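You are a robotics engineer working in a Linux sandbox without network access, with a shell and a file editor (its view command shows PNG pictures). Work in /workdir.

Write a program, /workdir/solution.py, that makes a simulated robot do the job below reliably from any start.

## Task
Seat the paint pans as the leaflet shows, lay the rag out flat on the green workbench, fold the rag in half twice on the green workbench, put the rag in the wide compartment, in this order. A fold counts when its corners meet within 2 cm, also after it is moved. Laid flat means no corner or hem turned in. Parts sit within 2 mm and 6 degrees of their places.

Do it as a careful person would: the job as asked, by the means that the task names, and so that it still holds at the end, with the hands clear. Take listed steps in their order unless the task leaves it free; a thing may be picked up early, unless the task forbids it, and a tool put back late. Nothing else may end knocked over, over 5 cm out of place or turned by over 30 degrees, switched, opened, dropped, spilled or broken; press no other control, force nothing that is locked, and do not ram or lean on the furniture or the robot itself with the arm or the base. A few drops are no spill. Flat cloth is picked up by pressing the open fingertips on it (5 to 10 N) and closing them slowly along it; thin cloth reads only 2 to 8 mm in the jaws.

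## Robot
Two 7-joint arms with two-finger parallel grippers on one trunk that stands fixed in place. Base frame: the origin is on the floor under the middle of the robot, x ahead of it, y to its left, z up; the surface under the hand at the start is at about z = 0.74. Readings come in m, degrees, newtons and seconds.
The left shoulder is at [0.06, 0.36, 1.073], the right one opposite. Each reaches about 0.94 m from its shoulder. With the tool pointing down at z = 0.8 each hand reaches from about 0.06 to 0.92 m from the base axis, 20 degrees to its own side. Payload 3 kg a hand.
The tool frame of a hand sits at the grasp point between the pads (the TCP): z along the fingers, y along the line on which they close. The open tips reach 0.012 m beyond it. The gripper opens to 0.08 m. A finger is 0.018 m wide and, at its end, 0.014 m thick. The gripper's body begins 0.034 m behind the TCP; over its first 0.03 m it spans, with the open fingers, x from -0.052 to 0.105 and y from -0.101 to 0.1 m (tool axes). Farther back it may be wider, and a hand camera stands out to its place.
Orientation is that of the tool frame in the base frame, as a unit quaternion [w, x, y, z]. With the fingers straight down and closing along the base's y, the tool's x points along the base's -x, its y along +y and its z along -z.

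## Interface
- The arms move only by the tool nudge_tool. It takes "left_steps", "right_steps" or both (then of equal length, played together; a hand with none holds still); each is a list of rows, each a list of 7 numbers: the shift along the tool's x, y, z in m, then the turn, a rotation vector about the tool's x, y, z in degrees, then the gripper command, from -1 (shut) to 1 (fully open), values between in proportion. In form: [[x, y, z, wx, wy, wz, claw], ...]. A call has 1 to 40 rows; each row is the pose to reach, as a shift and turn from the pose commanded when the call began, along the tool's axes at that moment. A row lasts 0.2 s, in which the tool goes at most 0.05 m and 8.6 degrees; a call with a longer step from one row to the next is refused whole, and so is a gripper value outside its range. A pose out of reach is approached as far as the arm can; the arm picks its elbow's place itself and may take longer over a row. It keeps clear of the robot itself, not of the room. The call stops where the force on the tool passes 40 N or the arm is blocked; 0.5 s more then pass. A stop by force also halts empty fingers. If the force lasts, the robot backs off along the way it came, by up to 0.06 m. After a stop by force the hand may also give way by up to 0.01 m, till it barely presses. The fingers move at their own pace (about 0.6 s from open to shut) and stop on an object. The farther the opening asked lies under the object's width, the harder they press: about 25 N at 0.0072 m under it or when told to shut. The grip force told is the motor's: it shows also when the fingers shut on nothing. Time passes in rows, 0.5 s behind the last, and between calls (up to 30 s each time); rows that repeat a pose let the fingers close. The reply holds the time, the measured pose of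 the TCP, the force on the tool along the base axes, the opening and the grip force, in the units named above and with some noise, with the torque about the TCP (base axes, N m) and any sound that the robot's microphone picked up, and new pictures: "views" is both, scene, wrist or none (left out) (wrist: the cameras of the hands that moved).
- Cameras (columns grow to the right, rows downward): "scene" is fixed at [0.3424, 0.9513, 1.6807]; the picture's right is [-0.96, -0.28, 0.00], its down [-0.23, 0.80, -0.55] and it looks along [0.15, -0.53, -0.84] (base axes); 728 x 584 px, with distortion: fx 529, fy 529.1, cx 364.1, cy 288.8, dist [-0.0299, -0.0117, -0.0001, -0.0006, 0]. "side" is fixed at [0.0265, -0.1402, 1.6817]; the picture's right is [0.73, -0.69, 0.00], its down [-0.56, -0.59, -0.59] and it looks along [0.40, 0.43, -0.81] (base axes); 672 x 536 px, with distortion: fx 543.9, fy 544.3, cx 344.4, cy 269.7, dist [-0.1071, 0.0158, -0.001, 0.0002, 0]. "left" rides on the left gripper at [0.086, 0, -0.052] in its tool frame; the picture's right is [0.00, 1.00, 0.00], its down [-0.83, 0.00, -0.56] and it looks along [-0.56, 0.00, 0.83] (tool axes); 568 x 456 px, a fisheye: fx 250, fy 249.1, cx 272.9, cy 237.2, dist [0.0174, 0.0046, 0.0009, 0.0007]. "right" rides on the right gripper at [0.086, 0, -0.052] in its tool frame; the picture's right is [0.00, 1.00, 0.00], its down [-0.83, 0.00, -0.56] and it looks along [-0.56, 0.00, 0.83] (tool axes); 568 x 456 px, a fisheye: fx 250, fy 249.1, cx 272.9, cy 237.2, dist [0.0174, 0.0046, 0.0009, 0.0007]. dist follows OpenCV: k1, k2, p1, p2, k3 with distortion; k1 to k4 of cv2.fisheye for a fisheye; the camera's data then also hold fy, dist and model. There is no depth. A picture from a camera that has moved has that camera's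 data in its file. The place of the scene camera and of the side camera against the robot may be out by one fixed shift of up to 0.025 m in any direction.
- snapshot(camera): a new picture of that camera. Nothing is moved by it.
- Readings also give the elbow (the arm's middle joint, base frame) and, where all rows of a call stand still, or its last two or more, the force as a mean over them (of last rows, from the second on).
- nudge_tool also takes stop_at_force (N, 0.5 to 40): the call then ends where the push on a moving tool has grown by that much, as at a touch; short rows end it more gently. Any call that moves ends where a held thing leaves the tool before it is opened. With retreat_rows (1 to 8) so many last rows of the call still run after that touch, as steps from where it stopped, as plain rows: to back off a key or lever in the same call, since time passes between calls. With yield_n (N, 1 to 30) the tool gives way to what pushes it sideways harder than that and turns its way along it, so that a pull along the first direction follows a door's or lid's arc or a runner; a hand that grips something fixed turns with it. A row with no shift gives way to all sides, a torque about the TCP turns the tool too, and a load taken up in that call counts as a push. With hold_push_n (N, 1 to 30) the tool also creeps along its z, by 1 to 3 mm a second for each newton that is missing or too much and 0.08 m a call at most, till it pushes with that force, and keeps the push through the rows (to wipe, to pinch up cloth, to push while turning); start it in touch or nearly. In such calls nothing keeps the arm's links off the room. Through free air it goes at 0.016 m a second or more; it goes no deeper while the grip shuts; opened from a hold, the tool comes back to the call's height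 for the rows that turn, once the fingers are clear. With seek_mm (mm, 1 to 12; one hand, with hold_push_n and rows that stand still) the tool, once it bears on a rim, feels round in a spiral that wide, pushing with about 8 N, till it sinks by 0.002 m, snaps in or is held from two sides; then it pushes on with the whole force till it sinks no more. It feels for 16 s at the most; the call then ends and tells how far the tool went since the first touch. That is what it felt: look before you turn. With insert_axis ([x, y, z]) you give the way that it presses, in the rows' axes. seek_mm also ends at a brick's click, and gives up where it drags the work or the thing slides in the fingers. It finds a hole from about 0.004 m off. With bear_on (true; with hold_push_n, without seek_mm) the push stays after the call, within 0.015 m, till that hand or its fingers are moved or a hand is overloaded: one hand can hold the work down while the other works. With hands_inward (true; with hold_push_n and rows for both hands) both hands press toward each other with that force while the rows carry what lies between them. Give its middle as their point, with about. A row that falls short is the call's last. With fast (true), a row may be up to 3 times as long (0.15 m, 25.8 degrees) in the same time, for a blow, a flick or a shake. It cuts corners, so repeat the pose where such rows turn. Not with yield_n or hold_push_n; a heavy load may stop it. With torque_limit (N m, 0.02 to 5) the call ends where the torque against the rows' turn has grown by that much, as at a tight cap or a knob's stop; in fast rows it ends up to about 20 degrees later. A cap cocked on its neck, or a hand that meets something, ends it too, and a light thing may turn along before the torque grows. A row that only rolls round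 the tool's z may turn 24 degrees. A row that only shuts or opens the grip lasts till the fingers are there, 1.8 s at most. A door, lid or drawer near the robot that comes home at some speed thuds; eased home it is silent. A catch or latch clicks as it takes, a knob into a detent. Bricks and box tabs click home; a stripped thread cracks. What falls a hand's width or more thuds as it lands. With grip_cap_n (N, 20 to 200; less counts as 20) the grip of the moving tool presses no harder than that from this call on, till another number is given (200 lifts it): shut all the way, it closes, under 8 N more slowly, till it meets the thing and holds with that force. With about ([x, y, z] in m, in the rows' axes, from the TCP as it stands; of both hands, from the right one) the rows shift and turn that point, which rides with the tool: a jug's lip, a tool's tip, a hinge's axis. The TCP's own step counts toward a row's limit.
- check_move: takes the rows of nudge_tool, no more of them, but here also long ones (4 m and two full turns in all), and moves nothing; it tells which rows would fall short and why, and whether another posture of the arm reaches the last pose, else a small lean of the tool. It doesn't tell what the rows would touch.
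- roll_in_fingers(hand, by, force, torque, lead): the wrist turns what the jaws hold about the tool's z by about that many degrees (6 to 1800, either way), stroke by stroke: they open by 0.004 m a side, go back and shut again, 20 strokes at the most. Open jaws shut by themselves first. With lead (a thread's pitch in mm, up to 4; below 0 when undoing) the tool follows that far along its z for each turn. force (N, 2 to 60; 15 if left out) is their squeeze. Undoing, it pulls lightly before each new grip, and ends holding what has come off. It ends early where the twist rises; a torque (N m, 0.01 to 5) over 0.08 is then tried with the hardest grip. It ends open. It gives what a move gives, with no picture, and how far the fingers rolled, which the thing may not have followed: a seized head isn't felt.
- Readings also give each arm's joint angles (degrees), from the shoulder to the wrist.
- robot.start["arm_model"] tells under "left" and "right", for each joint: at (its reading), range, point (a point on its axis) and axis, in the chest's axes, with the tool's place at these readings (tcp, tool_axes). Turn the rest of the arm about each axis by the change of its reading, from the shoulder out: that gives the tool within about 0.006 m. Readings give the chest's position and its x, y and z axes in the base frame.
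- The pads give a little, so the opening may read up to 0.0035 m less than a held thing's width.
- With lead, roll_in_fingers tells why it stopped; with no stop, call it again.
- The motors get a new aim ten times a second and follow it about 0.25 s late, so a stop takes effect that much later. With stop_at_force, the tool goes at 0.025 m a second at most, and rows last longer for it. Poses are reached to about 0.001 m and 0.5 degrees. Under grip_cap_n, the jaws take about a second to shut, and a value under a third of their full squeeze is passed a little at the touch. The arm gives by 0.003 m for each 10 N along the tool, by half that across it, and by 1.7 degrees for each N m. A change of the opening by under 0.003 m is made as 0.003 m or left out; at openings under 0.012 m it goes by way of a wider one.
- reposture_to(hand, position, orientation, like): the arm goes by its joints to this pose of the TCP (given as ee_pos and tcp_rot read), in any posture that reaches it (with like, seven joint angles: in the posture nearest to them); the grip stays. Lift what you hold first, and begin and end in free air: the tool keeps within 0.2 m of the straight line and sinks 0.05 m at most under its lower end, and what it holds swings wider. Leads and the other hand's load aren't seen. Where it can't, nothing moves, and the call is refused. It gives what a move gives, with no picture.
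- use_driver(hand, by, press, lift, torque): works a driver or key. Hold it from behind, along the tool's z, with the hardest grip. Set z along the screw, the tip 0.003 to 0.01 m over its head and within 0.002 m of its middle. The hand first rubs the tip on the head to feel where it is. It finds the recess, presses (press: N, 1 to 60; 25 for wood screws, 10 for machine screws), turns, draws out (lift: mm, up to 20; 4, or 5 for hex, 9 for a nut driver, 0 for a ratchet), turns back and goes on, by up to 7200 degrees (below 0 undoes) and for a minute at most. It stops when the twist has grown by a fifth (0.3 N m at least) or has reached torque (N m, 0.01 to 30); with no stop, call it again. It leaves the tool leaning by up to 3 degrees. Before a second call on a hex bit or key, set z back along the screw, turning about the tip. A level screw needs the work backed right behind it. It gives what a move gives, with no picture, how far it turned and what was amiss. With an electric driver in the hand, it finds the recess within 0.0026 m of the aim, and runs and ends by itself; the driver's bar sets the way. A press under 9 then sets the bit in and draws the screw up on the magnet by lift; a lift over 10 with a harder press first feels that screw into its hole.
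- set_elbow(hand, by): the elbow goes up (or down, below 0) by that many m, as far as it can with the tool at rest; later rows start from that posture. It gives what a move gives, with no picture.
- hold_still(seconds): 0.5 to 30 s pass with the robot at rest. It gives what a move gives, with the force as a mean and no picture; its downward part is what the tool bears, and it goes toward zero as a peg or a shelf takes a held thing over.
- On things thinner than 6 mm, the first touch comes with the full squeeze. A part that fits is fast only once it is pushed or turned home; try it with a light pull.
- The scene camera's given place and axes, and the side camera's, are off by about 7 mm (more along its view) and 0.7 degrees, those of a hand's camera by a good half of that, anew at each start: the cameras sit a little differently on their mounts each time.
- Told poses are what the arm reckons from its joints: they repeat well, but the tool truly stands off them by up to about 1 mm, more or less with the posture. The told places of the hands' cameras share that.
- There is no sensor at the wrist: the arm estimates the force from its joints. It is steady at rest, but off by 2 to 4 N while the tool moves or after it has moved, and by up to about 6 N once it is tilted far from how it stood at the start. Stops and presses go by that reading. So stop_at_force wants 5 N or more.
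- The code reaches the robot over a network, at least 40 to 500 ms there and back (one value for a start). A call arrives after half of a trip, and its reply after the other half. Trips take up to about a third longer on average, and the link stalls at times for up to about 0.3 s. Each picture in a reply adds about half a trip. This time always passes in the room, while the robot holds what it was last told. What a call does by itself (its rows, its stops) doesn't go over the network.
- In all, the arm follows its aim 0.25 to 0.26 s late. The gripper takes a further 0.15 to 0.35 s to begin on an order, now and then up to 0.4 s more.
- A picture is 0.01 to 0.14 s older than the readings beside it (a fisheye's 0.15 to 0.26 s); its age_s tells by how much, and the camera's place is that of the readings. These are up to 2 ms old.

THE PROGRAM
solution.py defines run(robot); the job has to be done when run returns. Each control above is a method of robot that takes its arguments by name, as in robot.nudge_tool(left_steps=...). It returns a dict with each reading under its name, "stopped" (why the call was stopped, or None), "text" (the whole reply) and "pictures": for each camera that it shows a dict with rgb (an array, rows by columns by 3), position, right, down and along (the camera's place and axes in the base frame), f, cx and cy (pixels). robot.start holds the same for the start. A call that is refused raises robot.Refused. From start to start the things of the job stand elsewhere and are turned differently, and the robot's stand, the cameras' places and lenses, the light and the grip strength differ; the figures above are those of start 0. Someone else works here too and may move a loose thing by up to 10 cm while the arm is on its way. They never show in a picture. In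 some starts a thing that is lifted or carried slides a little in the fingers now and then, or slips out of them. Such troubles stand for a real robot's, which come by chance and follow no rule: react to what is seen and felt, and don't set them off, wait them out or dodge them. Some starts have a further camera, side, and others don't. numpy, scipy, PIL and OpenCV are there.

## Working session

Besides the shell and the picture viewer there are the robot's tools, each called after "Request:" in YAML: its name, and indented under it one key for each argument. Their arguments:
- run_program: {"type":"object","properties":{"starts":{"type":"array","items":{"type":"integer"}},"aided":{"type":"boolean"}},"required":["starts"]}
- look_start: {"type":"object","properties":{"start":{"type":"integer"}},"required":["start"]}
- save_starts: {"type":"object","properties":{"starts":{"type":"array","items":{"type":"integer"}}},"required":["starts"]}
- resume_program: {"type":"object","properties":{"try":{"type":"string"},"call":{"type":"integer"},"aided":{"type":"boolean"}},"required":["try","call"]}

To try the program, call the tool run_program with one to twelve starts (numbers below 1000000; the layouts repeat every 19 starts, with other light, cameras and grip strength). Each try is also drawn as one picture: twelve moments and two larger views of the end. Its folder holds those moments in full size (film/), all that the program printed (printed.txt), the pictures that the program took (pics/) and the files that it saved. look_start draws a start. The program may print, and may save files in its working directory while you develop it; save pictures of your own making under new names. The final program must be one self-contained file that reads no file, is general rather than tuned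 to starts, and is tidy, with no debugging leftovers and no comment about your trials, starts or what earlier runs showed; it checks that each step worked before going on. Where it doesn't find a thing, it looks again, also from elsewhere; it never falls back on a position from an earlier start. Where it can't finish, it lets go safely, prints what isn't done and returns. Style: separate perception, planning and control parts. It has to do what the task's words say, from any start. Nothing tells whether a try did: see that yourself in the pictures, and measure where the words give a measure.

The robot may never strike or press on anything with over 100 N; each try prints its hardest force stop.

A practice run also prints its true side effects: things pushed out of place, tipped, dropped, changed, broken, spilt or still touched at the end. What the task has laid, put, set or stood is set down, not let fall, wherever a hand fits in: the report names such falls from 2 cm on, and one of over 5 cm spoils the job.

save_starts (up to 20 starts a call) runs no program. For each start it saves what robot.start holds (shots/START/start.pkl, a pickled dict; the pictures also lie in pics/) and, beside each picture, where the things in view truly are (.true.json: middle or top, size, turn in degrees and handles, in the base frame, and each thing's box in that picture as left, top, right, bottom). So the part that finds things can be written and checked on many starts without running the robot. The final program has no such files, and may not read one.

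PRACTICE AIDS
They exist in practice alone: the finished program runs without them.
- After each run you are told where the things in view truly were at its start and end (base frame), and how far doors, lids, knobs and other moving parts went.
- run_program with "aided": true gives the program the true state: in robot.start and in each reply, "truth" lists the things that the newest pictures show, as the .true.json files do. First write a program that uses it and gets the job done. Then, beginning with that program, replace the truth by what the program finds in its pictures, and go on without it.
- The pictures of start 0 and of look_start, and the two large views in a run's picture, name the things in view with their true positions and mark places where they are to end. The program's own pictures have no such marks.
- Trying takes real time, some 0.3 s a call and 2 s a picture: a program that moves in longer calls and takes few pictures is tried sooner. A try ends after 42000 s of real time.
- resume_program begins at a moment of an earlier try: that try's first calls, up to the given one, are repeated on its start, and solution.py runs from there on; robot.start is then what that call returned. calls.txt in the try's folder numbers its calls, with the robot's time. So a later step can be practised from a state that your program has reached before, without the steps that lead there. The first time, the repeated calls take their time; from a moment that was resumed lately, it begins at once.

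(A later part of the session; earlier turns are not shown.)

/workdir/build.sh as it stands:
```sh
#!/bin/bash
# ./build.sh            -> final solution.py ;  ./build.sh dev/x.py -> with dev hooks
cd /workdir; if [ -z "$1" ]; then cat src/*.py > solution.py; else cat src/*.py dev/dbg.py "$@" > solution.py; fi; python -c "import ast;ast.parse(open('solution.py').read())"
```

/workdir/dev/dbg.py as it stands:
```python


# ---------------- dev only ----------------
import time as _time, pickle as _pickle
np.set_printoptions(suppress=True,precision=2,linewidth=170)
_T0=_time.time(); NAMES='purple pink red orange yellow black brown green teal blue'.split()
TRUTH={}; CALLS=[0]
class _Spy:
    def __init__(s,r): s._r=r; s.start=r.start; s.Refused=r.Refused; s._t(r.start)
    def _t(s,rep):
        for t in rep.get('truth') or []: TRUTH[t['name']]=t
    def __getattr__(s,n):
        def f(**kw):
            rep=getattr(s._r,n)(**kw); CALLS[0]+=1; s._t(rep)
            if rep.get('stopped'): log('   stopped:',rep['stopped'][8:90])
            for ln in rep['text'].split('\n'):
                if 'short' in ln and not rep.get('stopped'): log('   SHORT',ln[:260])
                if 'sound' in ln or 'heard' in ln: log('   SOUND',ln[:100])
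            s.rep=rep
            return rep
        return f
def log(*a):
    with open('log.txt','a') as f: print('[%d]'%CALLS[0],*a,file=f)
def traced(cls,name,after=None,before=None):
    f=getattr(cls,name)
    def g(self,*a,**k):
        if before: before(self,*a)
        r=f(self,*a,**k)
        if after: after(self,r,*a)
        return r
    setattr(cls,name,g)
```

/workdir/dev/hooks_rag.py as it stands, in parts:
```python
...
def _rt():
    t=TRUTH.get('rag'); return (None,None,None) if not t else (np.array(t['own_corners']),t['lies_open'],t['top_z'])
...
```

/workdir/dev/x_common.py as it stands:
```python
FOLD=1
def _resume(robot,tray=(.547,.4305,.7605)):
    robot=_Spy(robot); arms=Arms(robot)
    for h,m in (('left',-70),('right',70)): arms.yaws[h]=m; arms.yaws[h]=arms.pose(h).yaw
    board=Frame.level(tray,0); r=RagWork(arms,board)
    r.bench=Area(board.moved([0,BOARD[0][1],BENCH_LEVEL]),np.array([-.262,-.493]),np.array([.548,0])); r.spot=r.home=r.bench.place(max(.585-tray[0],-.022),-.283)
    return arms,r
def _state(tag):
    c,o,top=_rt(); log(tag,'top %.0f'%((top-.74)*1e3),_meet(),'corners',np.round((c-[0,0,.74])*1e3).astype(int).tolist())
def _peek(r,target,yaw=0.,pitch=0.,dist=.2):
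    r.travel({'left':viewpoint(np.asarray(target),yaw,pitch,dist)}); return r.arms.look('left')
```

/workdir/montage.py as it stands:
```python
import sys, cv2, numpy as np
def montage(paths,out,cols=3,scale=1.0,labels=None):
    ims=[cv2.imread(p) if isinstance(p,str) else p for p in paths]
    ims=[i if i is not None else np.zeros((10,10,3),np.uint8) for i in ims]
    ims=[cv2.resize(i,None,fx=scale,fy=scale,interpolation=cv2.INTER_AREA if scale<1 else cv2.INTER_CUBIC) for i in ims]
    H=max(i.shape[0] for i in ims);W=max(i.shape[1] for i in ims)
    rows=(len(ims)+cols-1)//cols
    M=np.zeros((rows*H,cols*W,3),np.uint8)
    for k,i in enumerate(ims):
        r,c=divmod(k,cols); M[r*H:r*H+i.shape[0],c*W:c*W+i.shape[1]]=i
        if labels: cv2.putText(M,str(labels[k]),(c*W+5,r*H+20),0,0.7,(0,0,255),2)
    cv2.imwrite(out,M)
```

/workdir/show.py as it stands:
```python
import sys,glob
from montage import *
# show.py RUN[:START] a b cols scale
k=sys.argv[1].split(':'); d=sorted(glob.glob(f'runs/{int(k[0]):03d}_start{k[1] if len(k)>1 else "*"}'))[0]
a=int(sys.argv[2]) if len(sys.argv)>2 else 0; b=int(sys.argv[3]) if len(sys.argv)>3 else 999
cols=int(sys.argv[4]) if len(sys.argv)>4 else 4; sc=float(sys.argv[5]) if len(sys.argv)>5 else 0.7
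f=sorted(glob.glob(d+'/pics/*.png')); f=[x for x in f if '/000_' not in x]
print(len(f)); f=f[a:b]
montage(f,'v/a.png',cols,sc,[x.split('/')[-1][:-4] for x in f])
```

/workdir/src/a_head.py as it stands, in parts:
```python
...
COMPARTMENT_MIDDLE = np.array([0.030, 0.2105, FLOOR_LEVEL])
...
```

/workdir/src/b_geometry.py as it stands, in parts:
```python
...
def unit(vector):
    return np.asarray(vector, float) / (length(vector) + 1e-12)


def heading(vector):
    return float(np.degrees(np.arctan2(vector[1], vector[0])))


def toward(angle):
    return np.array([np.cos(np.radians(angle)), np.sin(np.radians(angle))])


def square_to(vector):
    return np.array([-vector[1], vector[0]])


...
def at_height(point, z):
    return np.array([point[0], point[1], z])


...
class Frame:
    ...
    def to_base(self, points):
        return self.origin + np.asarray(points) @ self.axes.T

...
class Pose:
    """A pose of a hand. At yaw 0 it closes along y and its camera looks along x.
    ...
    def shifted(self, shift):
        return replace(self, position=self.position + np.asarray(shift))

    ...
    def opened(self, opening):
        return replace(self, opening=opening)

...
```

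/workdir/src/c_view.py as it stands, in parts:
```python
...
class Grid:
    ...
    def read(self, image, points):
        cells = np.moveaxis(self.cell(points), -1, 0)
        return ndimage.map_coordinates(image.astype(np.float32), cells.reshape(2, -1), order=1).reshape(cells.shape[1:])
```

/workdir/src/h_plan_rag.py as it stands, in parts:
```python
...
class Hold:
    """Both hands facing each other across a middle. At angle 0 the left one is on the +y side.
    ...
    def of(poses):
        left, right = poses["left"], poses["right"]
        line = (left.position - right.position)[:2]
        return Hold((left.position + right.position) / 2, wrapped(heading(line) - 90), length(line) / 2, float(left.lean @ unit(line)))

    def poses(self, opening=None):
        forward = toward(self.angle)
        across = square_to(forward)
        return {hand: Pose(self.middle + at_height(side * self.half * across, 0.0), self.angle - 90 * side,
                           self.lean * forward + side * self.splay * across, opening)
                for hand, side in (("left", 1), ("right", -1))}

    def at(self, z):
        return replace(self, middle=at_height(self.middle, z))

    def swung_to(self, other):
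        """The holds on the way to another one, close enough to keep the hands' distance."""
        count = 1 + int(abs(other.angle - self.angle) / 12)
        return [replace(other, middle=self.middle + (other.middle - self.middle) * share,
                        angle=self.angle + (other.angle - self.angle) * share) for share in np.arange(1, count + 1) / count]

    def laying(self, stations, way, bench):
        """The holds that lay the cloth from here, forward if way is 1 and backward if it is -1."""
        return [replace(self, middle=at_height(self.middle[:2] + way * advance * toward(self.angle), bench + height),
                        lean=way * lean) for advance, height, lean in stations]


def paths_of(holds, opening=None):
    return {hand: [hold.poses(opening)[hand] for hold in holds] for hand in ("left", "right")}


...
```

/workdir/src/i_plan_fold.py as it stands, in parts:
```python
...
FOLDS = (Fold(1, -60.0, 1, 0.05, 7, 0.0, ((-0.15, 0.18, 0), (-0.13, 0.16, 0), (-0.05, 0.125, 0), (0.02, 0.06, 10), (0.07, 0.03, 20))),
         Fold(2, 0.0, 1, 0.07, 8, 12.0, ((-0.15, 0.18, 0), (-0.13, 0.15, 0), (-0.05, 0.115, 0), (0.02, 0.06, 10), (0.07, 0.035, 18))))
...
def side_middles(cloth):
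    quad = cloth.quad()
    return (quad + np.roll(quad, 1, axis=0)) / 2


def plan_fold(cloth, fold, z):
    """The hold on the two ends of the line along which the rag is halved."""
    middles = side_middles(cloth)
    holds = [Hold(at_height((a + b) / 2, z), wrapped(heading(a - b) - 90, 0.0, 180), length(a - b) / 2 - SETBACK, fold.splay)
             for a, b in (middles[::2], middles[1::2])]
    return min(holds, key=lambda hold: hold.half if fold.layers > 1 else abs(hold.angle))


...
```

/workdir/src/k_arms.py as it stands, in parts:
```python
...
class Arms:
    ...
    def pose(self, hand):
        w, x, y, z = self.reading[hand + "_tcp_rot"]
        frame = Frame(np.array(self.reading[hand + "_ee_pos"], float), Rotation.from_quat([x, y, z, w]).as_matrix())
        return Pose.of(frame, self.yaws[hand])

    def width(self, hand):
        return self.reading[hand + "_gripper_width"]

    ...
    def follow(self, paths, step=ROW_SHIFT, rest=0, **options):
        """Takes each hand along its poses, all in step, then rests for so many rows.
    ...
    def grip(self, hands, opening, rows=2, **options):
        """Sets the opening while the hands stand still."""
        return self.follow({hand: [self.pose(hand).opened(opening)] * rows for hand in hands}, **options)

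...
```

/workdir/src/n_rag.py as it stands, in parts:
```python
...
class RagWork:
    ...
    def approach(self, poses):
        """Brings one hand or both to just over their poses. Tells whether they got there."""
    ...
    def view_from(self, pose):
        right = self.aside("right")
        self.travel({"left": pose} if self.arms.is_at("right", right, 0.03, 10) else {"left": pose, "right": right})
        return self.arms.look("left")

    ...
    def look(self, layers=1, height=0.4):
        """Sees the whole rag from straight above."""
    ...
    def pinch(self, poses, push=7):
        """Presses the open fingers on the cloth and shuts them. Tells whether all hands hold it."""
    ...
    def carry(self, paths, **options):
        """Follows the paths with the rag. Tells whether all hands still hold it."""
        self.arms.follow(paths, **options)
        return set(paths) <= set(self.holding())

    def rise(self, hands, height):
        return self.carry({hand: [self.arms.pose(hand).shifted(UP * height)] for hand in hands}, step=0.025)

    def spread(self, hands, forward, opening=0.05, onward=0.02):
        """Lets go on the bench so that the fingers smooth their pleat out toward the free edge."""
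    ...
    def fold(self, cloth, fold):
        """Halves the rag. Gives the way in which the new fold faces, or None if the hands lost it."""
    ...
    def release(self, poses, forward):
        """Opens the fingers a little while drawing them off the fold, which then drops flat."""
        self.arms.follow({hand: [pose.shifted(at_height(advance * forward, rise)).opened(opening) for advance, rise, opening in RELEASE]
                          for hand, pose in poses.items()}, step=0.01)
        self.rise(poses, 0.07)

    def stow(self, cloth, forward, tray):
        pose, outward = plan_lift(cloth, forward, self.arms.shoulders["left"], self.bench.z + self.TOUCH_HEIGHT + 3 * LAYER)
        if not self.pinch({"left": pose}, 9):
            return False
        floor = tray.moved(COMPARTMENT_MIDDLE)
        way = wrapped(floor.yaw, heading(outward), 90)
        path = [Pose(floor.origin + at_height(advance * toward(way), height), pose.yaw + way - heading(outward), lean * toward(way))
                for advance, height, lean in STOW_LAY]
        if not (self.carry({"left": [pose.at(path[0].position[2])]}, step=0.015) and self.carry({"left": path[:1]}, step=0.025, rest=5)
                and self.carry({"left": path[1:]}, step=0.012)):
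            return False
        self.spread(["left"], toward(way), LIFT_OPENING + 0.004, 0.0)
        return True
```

View /workdir/v/a.png

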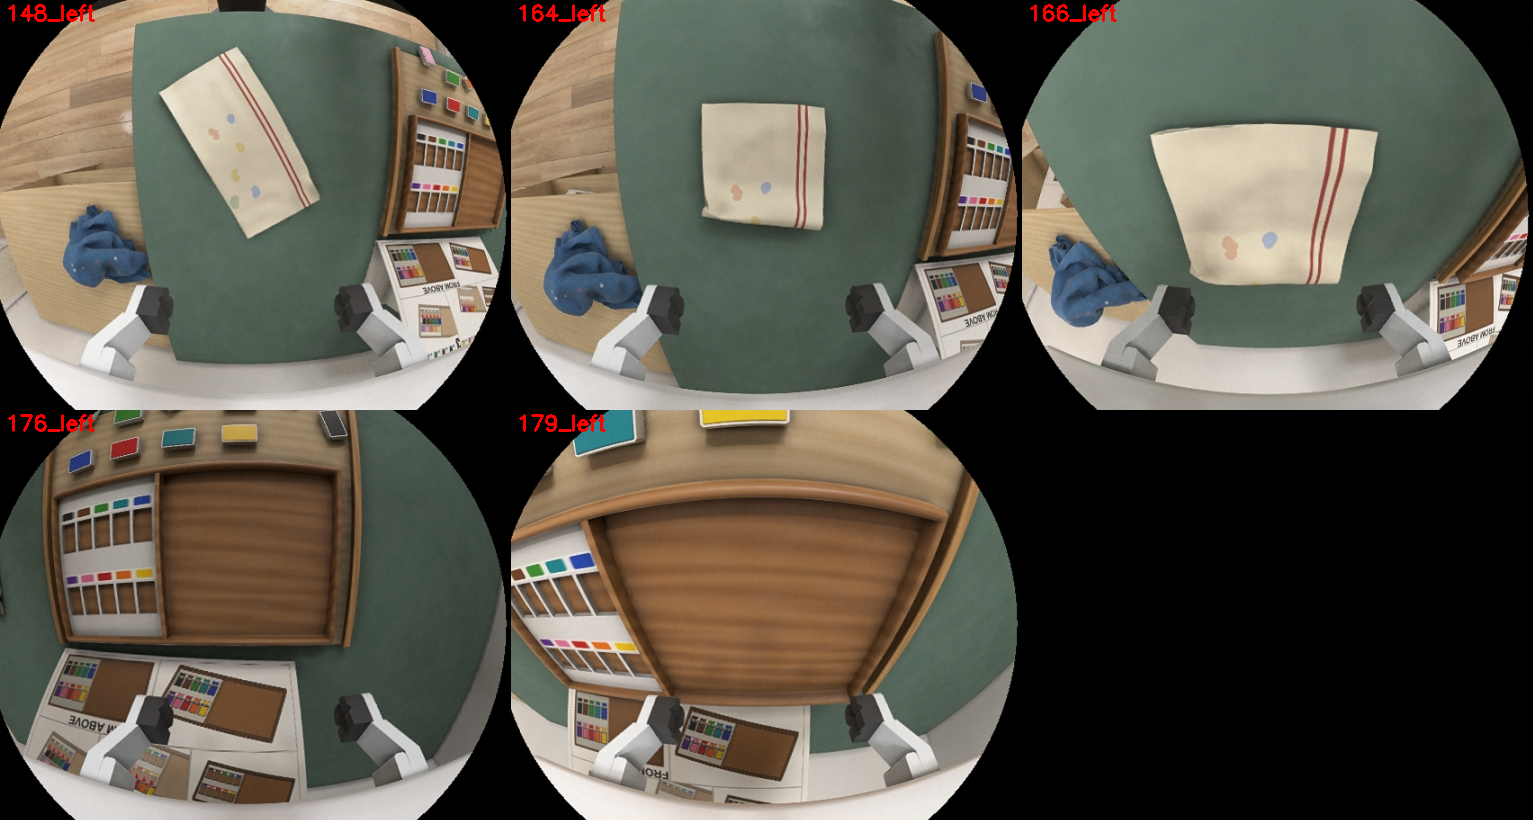

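```bash
cd /workdir && sed -i 's/\[pose.at(path\[0\].position\[2\])\]/[pose.at(path[0].position[2]).opened(None)]/' src/n_rag.py && cat > dev/x2.py <<'E'
def _st(r,tag,cam='left'):
    r.arms.look(cam); c=_rt()[0]; m=Hold.of({h:r.arms.pose(h) for h in ('left','right')}); f=toward(m.angle); d=c-m.middle
    log(tag,'fwd',np.round(d[:,:2]@f*1e3)[[0,3,2,1]],'side',np.round(d[:,:2]@square_to(f)*1e3)[[0,3,2,1]],'z',np.round((c[:,2]-.74)*1e3)[[0,3,2,1]],'w %.1f %.1f'%(r.arms.width('left')*1e3,r.arms.width('right')*1e3))
def run(robot):
    arms,r=_resume(robot); r.spot=r.home-[.05,0,0]; cloth=r.look(2); fold=FOLDS[1]; self=r
    taken = plan_fold(cloth, fold, .761); r.approach(taken.poses(fold.opening)); _st(r,'over')
    self.pinch(taken.poses(fold.opening), fold.push); _st(r,'pinched')
    over = replace(taken, middle=r.home-[.05,0,0], angle=0.)
    holds = over.laying(fold.stations, fold.way, self.bench.z)
    for z in (.80,.84,.88,.92): self.carry(paths_of([taken.at(z)]), step=0.015,rest=2); _st(r,'lift')
    self.carry(paths_of(taken.at(.92).swung_to(holds[0])), step=0.02, rest=5); _st(r,'hang')
    for h in holds[1:]: self.carry(paths_of([h]), step=0.015,rest=1); _st(r,'lay')
    self.release(holds[-1].poses(), toward(0)); _st(r,'released')
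    c=r.look(4,.3); r.stow(c,toward(0),r.board); m=r.board.to_base(COMPARTMENT_MIDDLE); r.view_from(r.over(m,.3)); _state('stowed'); _peek(r,m,0,-10)
E
./build.sh dev/hooks_rag.py dev/x_common.py dev/x2.py
```

```text
(no output)
```

Request:
resume_program:
  try: "031_start1"
  call: 116
  aided: true

```text
start 1: the program ran to its end; ended at 414 s after 51 calls; force stops 0; side effects: none; picture: runs/032_start1/film.png
truly, at the start (base frame, m): yellow paint pan middle [0.408, 0.63, 0.756], turned 1.0 degrees; orange paint pan middle [0.33, 0.54, 0.756], turned 36.0 degrees; red paint pan middle [0.408, 0.466, 0.756], turned 0.0 degrees; pink paint pan middle [0.315, 0.387, 0.755], turned 90.0 degrees; purple paint pan middle [0.321, 0.699, 0.756], turned -43.0 degrees; blue paint pan middle [0.408, 0.384, 0.756], turned 3.0 degrees; teal paint pan middle [0.408, 0.548, 0.756], turned -3.0 degrees; green paint pan middle [0.345, 0.466, 0.756], turned -1.0 degrees; brown paint pan middle [0.345, 0.63, 0.756], turned 0.0 degrees; black paint pan middle [0.377, 0.76, 0.756], turned 108.0 degrees; rag middle [0.515, 0.011, 0.767], its own corners [[0.563, 0.024, 0.741], [0.497, 0.104, 0.741], [0.566, 0.063, 0.797], [0.497, -0.11, 0.741]], 21% lying open; green workbench top [0.707, 0.518, 0.74], turned 90.0 degrees; wide compartment top [0.577, 0.641, 0.755], turned 90.0 degrees; paint board middle [0.515, 0.548, 0.75], turned -90.0 degrees; sketch box middle [0.577, 0.548, 0.761], turned -90.0 degrees
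truly, at the end (base frame, m): yellow paint pan middle [0.408, 0.63, 0.756], turned 1.0 degrees; orange paint pan middle [0.33, 0.54, 0.756], turned 36.0 degrees; red paint pan middle [0.408, 0.466, 0.756], turned 0.0 degrees; pink paint pan middle [0.315, 0.387, 0.755], turned 90.0 degrees; purple paint pan middle [0.321, 0.699, 0.756], turned -43.0 degrees; blue paint pan middle [0.408, 0.384, 0.756], turned 3.0 degrees; teal paint pan middle [0.408, 0.548, 0.756], turned -3.0 degrees; green paint pan middle [0.345, 0.466, 0.756], turned -1.0 degrees; brown paint pan middle [0.345, 0.63, 0.756], turned 0.0 degrees; black paint pan middle [0.377, 0.76, 0.756], turned 108.0 degrees; rag middle [0.565, 0.637, 0.763], its own corners [[0.513, 0.714, 0.758], [0.486, 0.707, 0.756], [0.505, 0.724, 0.756], [0.537, 0.708, 0.756]], 26% lying open; green workbench top [0.707, 0.518, 0.74], turned 90.0 degrees; wide compartment top [0.577, 0.641, 0.755], turned 90.0 degrees; paint board middle [0.515, 0.548, 0.75], turned -90.0 degrees; sketch box middle [0.577, 0.548, 0.761], turned -90.0 degrees; paint leaflet middle [0.828, 0.502, 0.873], turned -92.0 degrees
```

```bash
cd /workdir; cut -c1-200 runs/032_start1/log.txt; python show.py 32 3 20 4 0.8
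```

```text
[2] look 0 size 0.51 sides [318 160 320 156]  open 0.52 0.751 d01 316 d32 312 d03 7 d12 4 d02 318 d13 310 t 316.2
[5] over fwd [ 155.  149. -163. -161.] side [73. 77. 80. 76.] z [1. 2. 3. 1.] w 69.7 70.3
[11]   pinch True l [511  58 761] y-60 w4.8 z756 r [568 -41 761] y120 w9.5 z756  c3@151 c3@200
[12] pinched fwd [ 126.  119. -126. -125.] side [74. 77. 84. 81.] z [1. 2. 3. 1.] w 4.8 9.5
[14] lift fwd [ 114.  107. -111. -121.] side [77. 78. 93. 79.] z [1. 2. 1. 1.] w 4.8 9.2
[16] lift fwd [ 77.  69. -74. -90.] side [ 79.  81. 101.  80.] z [1. 2. 1. 1.] w 4.8 9.2
[18] lift fwd [ 19.  21.  -2. -33.] side [76. 77. 97. 78.] z [ 1.  9. 17.  1.] w 4.8 9.2
[20] lift fwd [  4.   8.   1. -10.] side [71. 75. 99. 73.] z [36. 49. 58. 24.] w 4.8 9.2
[22] hang fwd [ 7. 12.  3. -7.] side [69. 74. 98. 72.] z [33. 46. 56. 22.] w 4.6 9.2
[24] lay fwd [17. 22.  3. -9.] side [72. 75. 98. 72.] z [ 4. 17. 27.  1.] w 4.6 9.2
[26] lay fwd [-60. -29. -49. -82.] side [ 74.  77. 102.  73.] z [1. 9. 2. 1.] w 4.6 9.2
[28] lay fwd [-113.  -90. -105. -133.] side [ 73.  78. 101.  72.] z [1. 3. 1. 1.] w 4.6 9.2
[30] lay fwd [-130. -110. -118. -145.] side [ 73.  79. 100.  71.] z [2. 2. 1. 1.] w 4.6 9.2
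[33] released fwd [-173. -154. -161. -188.] side [71. 77. 98. 70.] z [2. 2. 1. 1.] w 29.6 30.2
[35] look 1 size 0.28 sides [166 164 161 160]  open 0.29 0.765 d01 15 d32 22 d03 20 d12 39 d02 30 d13 35 t 368.5
[40]    stopped: in row 12 (left hand): the held thing left the tool; the commanded pose is now the
[41]   pinch True l [594  25 765] y-91 w7.3 z755  c3@115
[49] stowed top 48 d01 28 d32 36 d03 25 d12 25 d02 13 d13 51 corners [[513, 714, 18], [486, 707, 16], [505, 724, 16], [537, 708, 16]]
17
```

View /workdir/v/a.png

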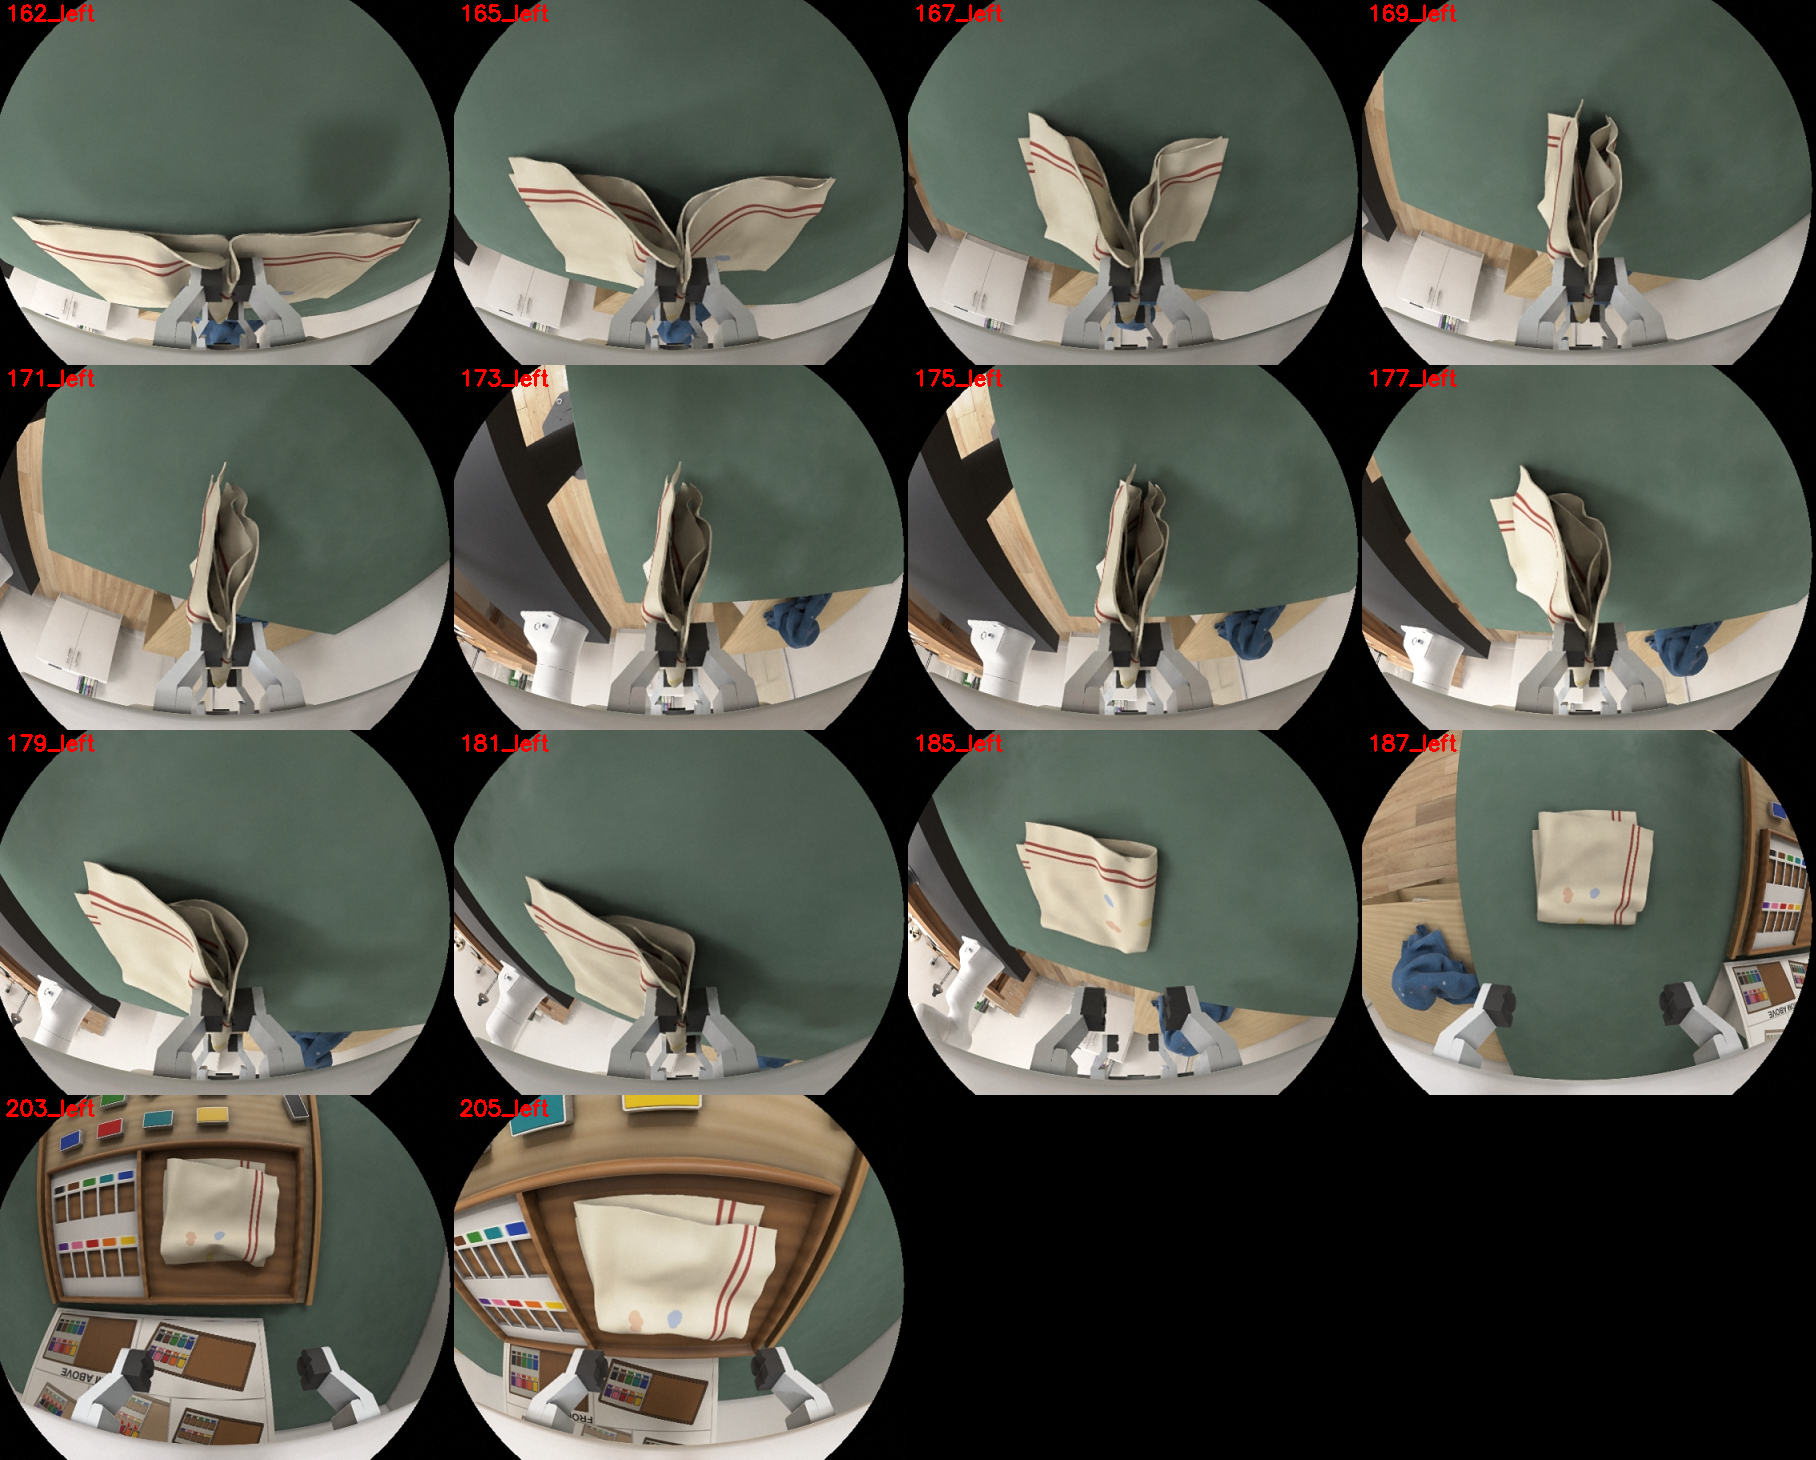

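```bash
cd /workdir
cat > dev/x3.py <<'E'
def _st(r,tag,cam='left'):
    r.arms.look(cam); c=_rt()[0]; m=Hold.of({h:r.arms.pose(h) for h in ('left','right')}); f=toward(m.angle); d=c-m.middle
    log(tag,'fwd',np.round(d[:,:2]@f*1e3)[[0,3,2,1]],'side',np.round(d[:,:2]@square_to(f)*1e3)[[0,3,2,1]],'z',np.round((c[:,2]-.74)*1e3)[[0,3,2,1]],'abs x',np.round(c[:,0]*1e3)[[0,3,2,1]],'w %.1f %.1f'%(r.arms.width('left')*1e3,r.arms.width('right')*1e3))
def _lift(r,c,inside,W,drag):
    arms=r.arms; mids=side_middles(c); k=int(np.argmax(mids@toward(0))); out=unit(mids[k]-mids[k-2])
    pose=Pose(at_height(mids[k]-inside*out,.765),heading(out)-90,opening=W)
    r.pinch({'left':pose},9); pose=pose.opened(None)
    r.carry({'left':[pose.at(.86)]},step=.012,rest=3); arms.look('left'); arms.robot.snapshot(camera='scene'); _state('lifted')
    o=lambda a,z: pose.shifted(at_height(out*a,0)).at(z)
    if drag: r.carry({'left':[o(-.05,.86),o(-.045,.825),o(-.02,.80),o(0,.77),o(-.0,.765)]},step=.008)
    else: r.carry({'left':[o(0,.765)]},step=.008)
    arms.look('left'); _state('down')
    arms.grip(['left'],None,rows=6,hold_push_n=6); p=arms.pose('left')
    arms.follow({'left':[p.shifted(at_height(out*w/2*drag,0)).opened(w) for w in np.linspace(.012,W,14)]},rest=2,hold_push_n=6)
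    r.rise(['left'],.06); c=r.look(4,.3); _state('== carried'); return c
def run(robot):
    arms,r=_resume(robot); r.spot=r.home-[.05,0,0]; cloth=r.look(2); fold=FOLDS[1]; self=r; W=.06; inside=.042
    taken = plan_fold(cloth, fold, .761); f=toward(taken.angle); mids=side_middles(cloth); end=mids[np.argmax(mids@f)]
    taken=replace(taken,middle=at_height(end-inside*f,.761))
    self.pinch(taken.poses(W), 8); _st(r,'pinched')
    over = replace(taken, middle=r.home+[.03,0,0], angle=0.)
    S=[(.04,.285,0),(.03,.26,0),(-.05,.23,0),(-.13,.165,0),(-.215,.082,0),(-.157,.10,0),(-.10,.078,0),(-.08,.048,0),(-.07,.025,0)]
    holds = over.laying(S, 1, self.bench.z)
    self.carry(paths_of([taken.at(.80)]), step=.012)
    lifted=replace(taken,middle=at_height(end-.13*f,1.025))
    self.carry(paths_of([lifted]+lifted.swung_to(holds[0])), step=0.02, rest=5); _st(r,'hang')
    self.carry(paths_of(holds[1:5]), step=0.015,rest=1); _st(r,'back')
    self.carry(paths_of(holds[5:7]), step=0.012,rest=1); _st(r,'over')
    self.carry(paths_of(holds[7:]), step=0.012,rest=1); _st(r,'down')
    r.spread(['left','right'],toward(0),W+.004,0.0)
    r.spot=r.home-[.05,0,0]; c=r.look(4,.3); _state('== fold2'); _peek(r,at_height(c.middle,.745),-90,-10)
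    c=_lift(r,c,.0785,.08,0)
    c=_lift(r,c,.054,.08,1)
E
./build.sh dev/hooks_rag.py dev/x_common.py dev/x3.py
```

```text
(no output)
```

Request:
resume_program:
  try: "031_start1"
  call: 116
  aided: true

```text
start 1: the program ran to its end; ended at 442 s after 57 calls; force stops 0; side effects: none; picture: runs/033_start1/film.png
truly, at the start (base frame, m): yellow paint pan middle [0.408, 0.63, 0.756], turned 1.0 degrees; orange paint pan middle [0.33, 0.54, 0.756], turned 36.0 degrees; red paint pan middle [0.408, 0.466, 0.756], turned 0.0 degrees; pink paint pan middle [0.315, 0.387, 0.755], turned 90.0 degrees; purple paint pan middle [0.321, 0.699, 0.756], turned -43.0 degrees; blue paint pan middle [0.408, 0.384, 0.756], turned 3.0 degrees; teal paint pan middle [0.408, 0.548, 0.756], turned -3.0 degrees; green paint pan middle [0.345, 0.466, 0.756], turned -1.0 degrees; brown paint pan middle [0.345, 0.63, 0.756], turned 0.0 degrees; black paint pan middle [0.377, 0.76, 0.756], turned 108.0 degrees; rag middle [0.515, 0.011, 0.767], its own corners [[0.563, 0.024, 0.741], [0.497, 0.104, 0.741], [0.566, 0.063, 0.797], [0.497, -0.11, 0.741]], 21% lying open; green workbench top [0.707, 0.518, 0.74], turned 90.0 degrees; wide compartment top [0.577, 0.641, 0.755], turned 90.0 degrees; paint board middle [0.515, 0.548, 0.75], turned -90.0 degrees; sketch box middle [0.577, 0.548, 0.761], turned -90.0 degrees
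truly, at the end (base frame, m): yellow paint pan middle [0.408, 0.63, 0.756], turned 1.0 degrees; orange paint pan middle [0.33, 0.54, 0.756], turned 36.0 degrees; red paint pan middle [0.408, 0.466, 0.756], turned 0.0 degrees; pink paint pan middle [0.315, 0.387, 0.755], turned 90.0 degrees; purple paint pan middle [0.321, 0.699, 0.756], turned -43.0 degrees; blue paint pan middle [0.408, 0.384, 0.756], turned 3.0 degrees; teal paint pan middle [0.408, 0.548, 0.756], turned -3.0 degrees; green paint pan middle [0.345, 0.466, 0.756], turned -1.0 degrees; brown paint pan middle [0.345, 0.63, 0.756], turned 0.0 degrees; black paint pan middle [0.377, 0.76, 0.756], turned 108.0 degrees; rag middle [0.594, 0.022, 0.751], its own corners [[0.628, 0.095, 0.751], [0.675, 0.086, 0.741], [0.662, 0.098, 0.741], [0.629, 0.096, 0.754]], 21% lying open; green workbench top [0.707, 0.518, 0.74], turned 90.0 degrees; wide compartment top [0.577, 0.641, 0.755], turned 90.0 degrees; blue t-shirt middle [0.765, -0.329, 0.735], its own corners (two of the hem, then the upper outer ends) [[0.77, -0.248, 0.702], [0.788, -0.324, 0.701], [0.667, -0.345, 0.701], [0.838, -0.268, 0.703]], the middle of its top edge [0.712, -0.421, 0.702], 17% lying open
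```

```bash
cd /workdir; cut -c1-200 runs/033_start1/log.txt; python - <<'E'
import glob
from montage import *
f=sorted(glob.glob('runs/033_start1/pics/*_left.png')); f=[x for x in f if '/000_' not in x][2:]
montage(f,'v/a.png',5,.65,[x.split('/')[-1][:-4] for x in f])
E
```

```text
[2] look 0 size 0.51 sides [318 160 320 156]  open 0.52 0.751 d01 316 d32 312 d03 7 d12 4 d02 318 d13 310 t 316.2
[7]    stopped: in row 10 (right hand): the held thing left the tool; the commanded pose is now th
[8]   pinch True l [614 115 761] y-60 w9.9 z756 r [671  16 761] y120 w5.0 z756  c3@39 c0@138
[9] pinched fwd [  16.   18. -252. -252.] side [73. 73. 84. 81.] z [1. 2. 3. 1.] abs x [620. 621. 385. 386.] w 9.9 5.0
[12] hang fwd [14. 16. -4. -1.] side [75. 73. 77. 68.] z [273. 273.  16.  13.] abs x [669. 671. 651. 654.] w 4.2 4.6
[14] back fwd [ 14.  16. 214. 224.] side [76. 74. 84. 72.] z [70. 69.  1.  2.] abs x [415. 417. 615. 625.] w 4.2 4.6
[16] over fwd [ 14.  16. 100. 110.] side [76. 74. 82. 70.] z [65. 65.  1.  2.] abs x [529. 531. 615. 625.] w 4.2 4.6
[18] down fwd [14. 16. 71. 81.] side [76. 73. 82. 69.] z [16. 15.  1.  2.] abs x [559. 561. 616. 626.] w 4.2 4.6
[23] look 1 size 0.27 sides [169 163 167 156]  open 0.28 0.761 d01 45 d32 29 d03 8 d12 13 d02 35 d13 38 t 364.4
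[23] == fold2 top 21 d01 45 d32 29 d03 8 d12 13 d02 35 d13 38 corners [[591, 98, 4], [636, 92, 1], [626, 100, 1], [598, 95, 5]]
[30]    stopped: in row 14 (left hand): the held thing left the tool; the commanded pose is now the
[31]   pinch True l [566  19 765] y-86 w8.4 z755  c3@82
[34] lifted top 136 d01 45 d32 59 d03 3 d12 16 d02 57 d13 48 corners [[594, 80, 105], [600, 71, 61], [594, 77, 48], [594, 82, 107]]
[36] down top 49 d01 26 d32 30 d03 3 d12 17 d02 29 d13 28 corners [[596, 79, 17], [617, 75, 2], [617, 92, 1], [596, 81, 19]]
[41] look 2 size 0.23 sides [148 158 129 153]  open 0.23 0.77 d01 45 d32 31 d03 2 d12 17 d02 30 d13 46 t 404.8
[41] == carried top 30 d01 45 d32 31 d03 2 d12 17 d02 30 d13 46 corners [[595, 93, 5], [639, 86, 2], [625, 96, 1], [594, 94, 6]]
[46]    stopped: in row 14 (left hand): the held thing left the tool; the commanded pose is now the
[47]   pinch True l [581  18 765] y-89 w10.1 z756  c0@76
[50] lifted top 153 d01 52 d32 59 d03 15 d12 10 d02 44 d13 66 corners [[586, 93, 133], [614, 79, 92], [608, 87, 95], [579, 95, 146]]
[52] down top 64 d01 53 d32 57 d03 10 d12 9 d02 47 d13 63 corners [[586, 93, 48], [614, 80, 5], [608, 87, 7], [582, 94, 57]]
[57] look 3 size 0.22 sides [149 151 117 152]  open 0.21 0.77 d01 49 d32 36 d03 3 d12 18 d02 36 d13 49 t 442.0
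[57] == carried top 30 d01 49 d32 36 d03 3 d12 18 d02 36 d13 49 corners [[628, 95, 11], [675, 86, 1], [662, 98, 1], [629, 96, 14]]
```

View /workdir/v/a.png

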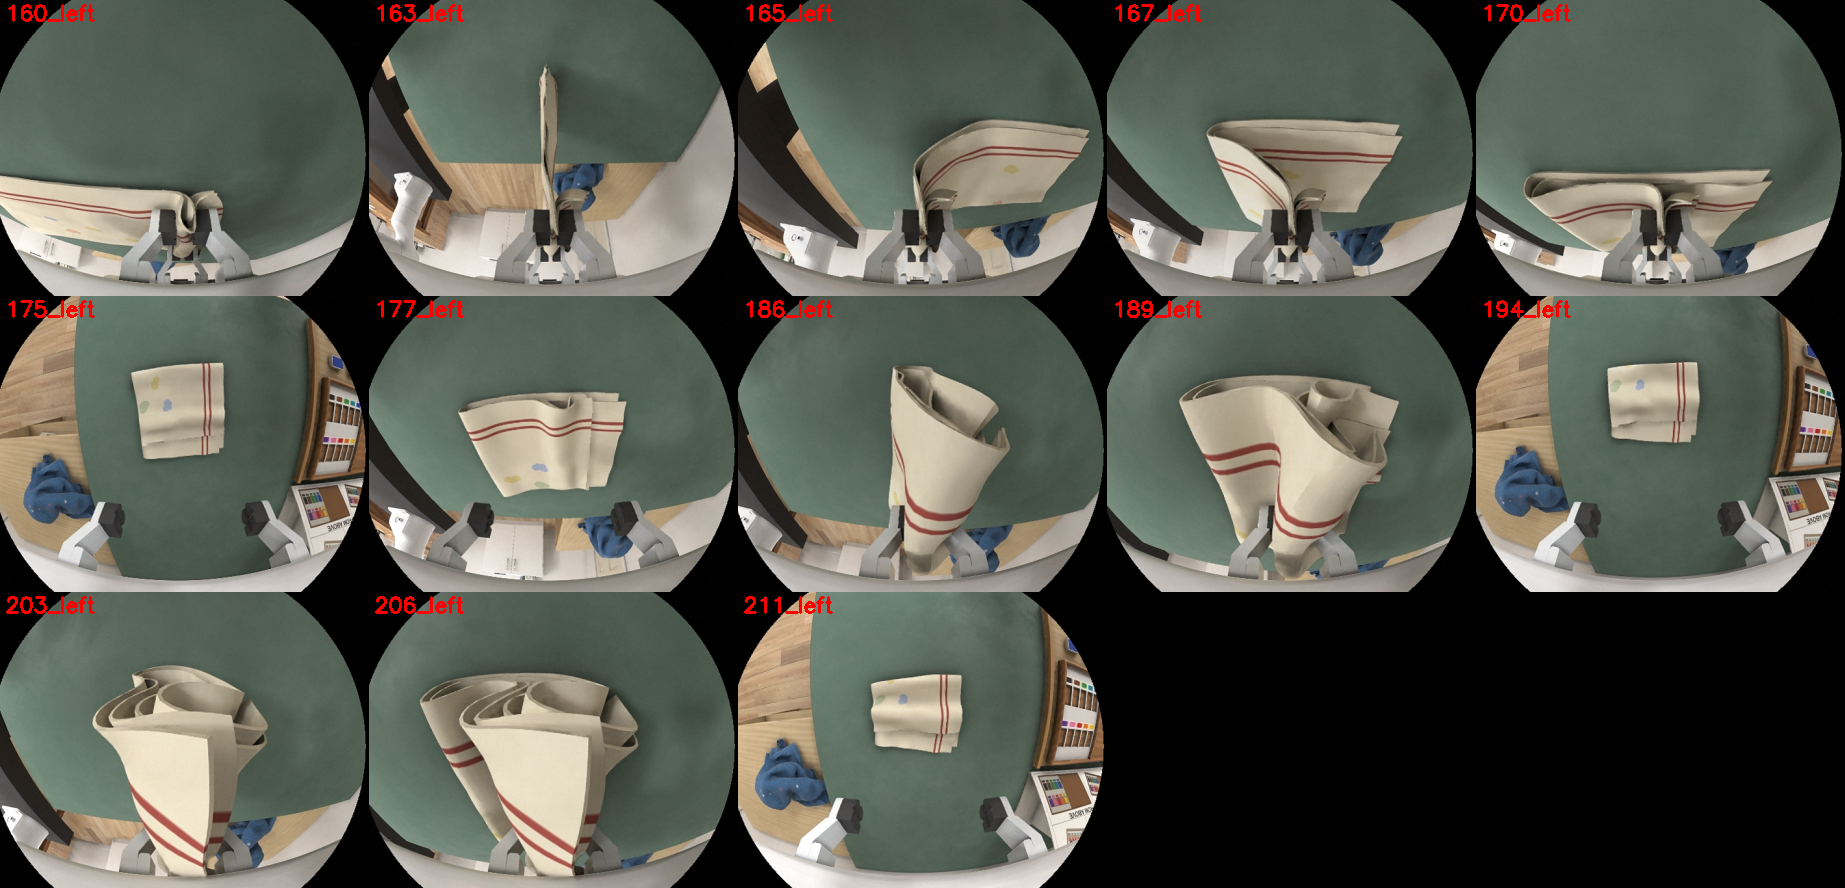

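```bash
cd /workdir
python - <<'E'
p='/workdir/dev/x3.py'; s=open(p).read()
s=s[:s.index('def _lift')]+'''def _back(r,H,f,push=6,W=.08):
    arms=r.arms; arms.grip(H,None,rows=6,hold_push_n=push)
    arms.follow({h:[arms.pose(h).shifted(at_height(-f*(w-.006)/2,0)).opened(w) for w in np.linspace(.012,W,15)] for h in H},rest=2,hold_push_n=push)
    r.rise(H,.06)
def _lift(r,c,inside,W):
    arms=r.arms; mids=side_middles(c); k=int(np.argmax(mids@toward(0))); out=unit(mids[k]-mids[k-2])
    pose=Pose(at_height(mids[k]-inside*out,.765),heading(out)-90,opening=W)
    r.pinch({'left':pose},9); pose=pose.opened(None)
    o=lambda a,z: pose.shifted(at_height(out*a,0)).at(z)
    r.carry({'left':[o(0,.79),o(-.07,.885)]},step=.012,rest=3); arms.look('left'); _state('lifted')
    r.carry({'left':[o(-.07,.86),o(-.045,.83),o(-.01,.795),o(.02,.767)]},step=.008)
    arms.look('left'); _state('down')
    _back(r,['left'],out); c=r.look(4,.3); _state('== carried'); _peek(r,at_height(c.middle,.745),-90,-10); return c
def run(robot):
    arms,r=_resume(robot); r.spot=r.home-[.05,0,0]; cloth=r.look(2); fold=FOLDS[1]; self=r; W=.048; inside=.037
    taken = plan_fold(cloth, fold, .761); f=toward(taken.angle); mids=side_middles(cloth); end=mids[np.argmax(mids@f)]
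    taken=replace(taken,middle=at_height(end-inside*f,.761))
    self.pinch(taken.poses(W), 8); _st(r,'pinched')
    over = replace(taken, middle=r.home+[.03,0,0], angle=0.)
    S=[(.04,.295,0),(.03,.27,0),(-.05,.24,-10),(-.14,.17,-25),(-.24,.085,-35),(-.14,.125,0),(-.06,.095,0),(-.03,.057,0),(-.015,.025,0)]
    holds = over.laying(S, 1, self.bench.z)
    self.carry(paths_of([taken.at(.80)]), step=.012)
    lifted=replace(taken,middle=at_height(end-.13*f,1.035))
    self.carry(paths_of([lifted]+lifted.swung_to(holds[0])), step=0.02, rest=5); _st(r,'hang')
    self.carry(paths_of(holds[1:5]), step=0.015,rest=1); _st(r,'back')
    self.carry(paths_of(holds[5:7]), step=0.012,rest=1); _st(r,'over')
    self.carry(paths_of(holds[7:]), step=0.012,rest=1); _st(r,'down')
    _back(r,['left','right'],toward(0))
    r.spot=r.home-[.05,0,0]; c=r.look(4,.3); _state('== fold2'); _peek(r,at_height(c.middle,.745),-90,-10)
    c=_lift(r,c,.041,.055)
'''
open(p,'w').write(s)
E
cat > lefts.py <<'E'
import glob,sys
from montage import *
# lefts.py RUN[:START] a b cols scale [cam]
k=sys.argv[1].split(':'); d=sorted(glob.glob(f'runs/{int(k[0]):03d}_start{k[1] if len(k)>1 else "*"}'))[0]
f=sorted(glob.glob(d+'/pics/*_%s.png'%(sys.argv[6] if len(sys.argv)>6 else 'left')),key=lambda x:int(x.split('/')[-1].split('_')[0])); f=[x for x in f if '/000_' not in x]
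print(len(f)); f=f[int(sys.argv[2]):int(sys.argv[3])]
montage(f,'v/a.png',int(sys.argv[4]),float(sys.argv[5]),[x.split('/')[-1][:-4] for x in f])
E
./build.sh dev/hooks_rag.py dev/x_common.py dev/x3.py
```

```text
(no output)
```

Request:
resume_program:
  try: "031_start1"
  call: 116
  aided: true

```text
start 1: the program ran to its end; ended at 410 s after 42 calls; force stops 0; side effects: none; picture: runs/034_start1/film.png
truly, at the start (base frame, m): yellow paint pan middle [0.408, 0.63, 0.756], turned 1.0 degrees; orange paint pan middle [0.33, 0.54, 0.756], turned 36.0 degrees; red paint pan middle [0.408, 0.466, 0.756], turned 0.0 degrees; pink paint pan middle [0.315, 0.387, 0.755], turned 90.0 degrees; purple paint pan middle [0.321, 0.699, 0.756], turned -43.0 degrees; blue paint pan middle [0.408, 0.384, 0.756], turned 3.0 degrees; teal paint pan middle [0.408, 0.548, 0.756], turned -3.0 degrees; green paint pan middle [0.345, 0.466, 0.756], turned -1.0 degrees; brown paint pan middle [0.345, 0.63, 0.756], turned 0.0 degrees; black paint pan middle [0.377, 0.76, 0.756], turned 108.0 degrees; rag middle [0.515, 0.011, 0.767], its own corners [[0.563, 0.024, 0.741], [0.497, 0.104, 0.741], [0.566, 0.063, 0.797], [0.497, -0.11, 0.741]], 21% lying open; green workbench top [0.707, 0.518, 0.74], turned 90.0 degrees; wide compartment top [0.577, 0.641, 0.755], turned 90.0 degrees; paint board middle [0.515, 0.548, 0.75], turned -90.0 degrees; sketch box middle [0.577, 0.548, 0.761], turned -90.0 degrees
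truly, at the end (base frame, m): yellow paint pan middle [0.408, 0.63, 0.756], turned 1.0 degrees; orange paint pan middle [0.33, 0.54, 0.756], turned 36.0 degrees; red paint pan middle [0.408, 0.466, 0.756], turned 0.0 degrees; pink paint pan middle [0.315, 0.387, 0.755], turned 90.0 degrees; purple paint pan middle [0.321, 0.699, 0.756], turned -43.0 degrees; blue paint pan middle [0.408, 0.384, 0.756], turned 3.0 degrees; teal paint pan middle [0.408, 0.548, 0.756], turned -3.0 degrees; green paint pan middle [0.345, 0.466, 0.756], turned -1.0 degrees; brown paint pan middle [0.345, 0.63, 0.756], turned 0.0 degrees; black paint pan middle [0.377, 0.76, 0.756], turned 108.0 degrees; rag middle [0.485, 0.015, 0.748], its own corners [[0.54, 0.076, 0.744], [0.554, 0.078, 0.743], [0.549, 0.086, 0.741], [0.557, 0.057, 0.741]], 24% lying open; green workbench top [0.707, 0.518, 0.74], turned 90.0 degrees; wide compartment top [0.577, 0.641, 0.755], turned 90.0 degrees; blue t-shirt middle [0.765, -0.329, 0.735], its own corners (two of the hem, then the upper outer ends) [[0.77, -0.248, 0.702], [0.788, -0.324, 0.701], [0.667, -0.345, 0.701], [0.838, -0.268, 0.703]], the middle of its top edge [0.712, -0.421, 0.702], 17% lying open
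```

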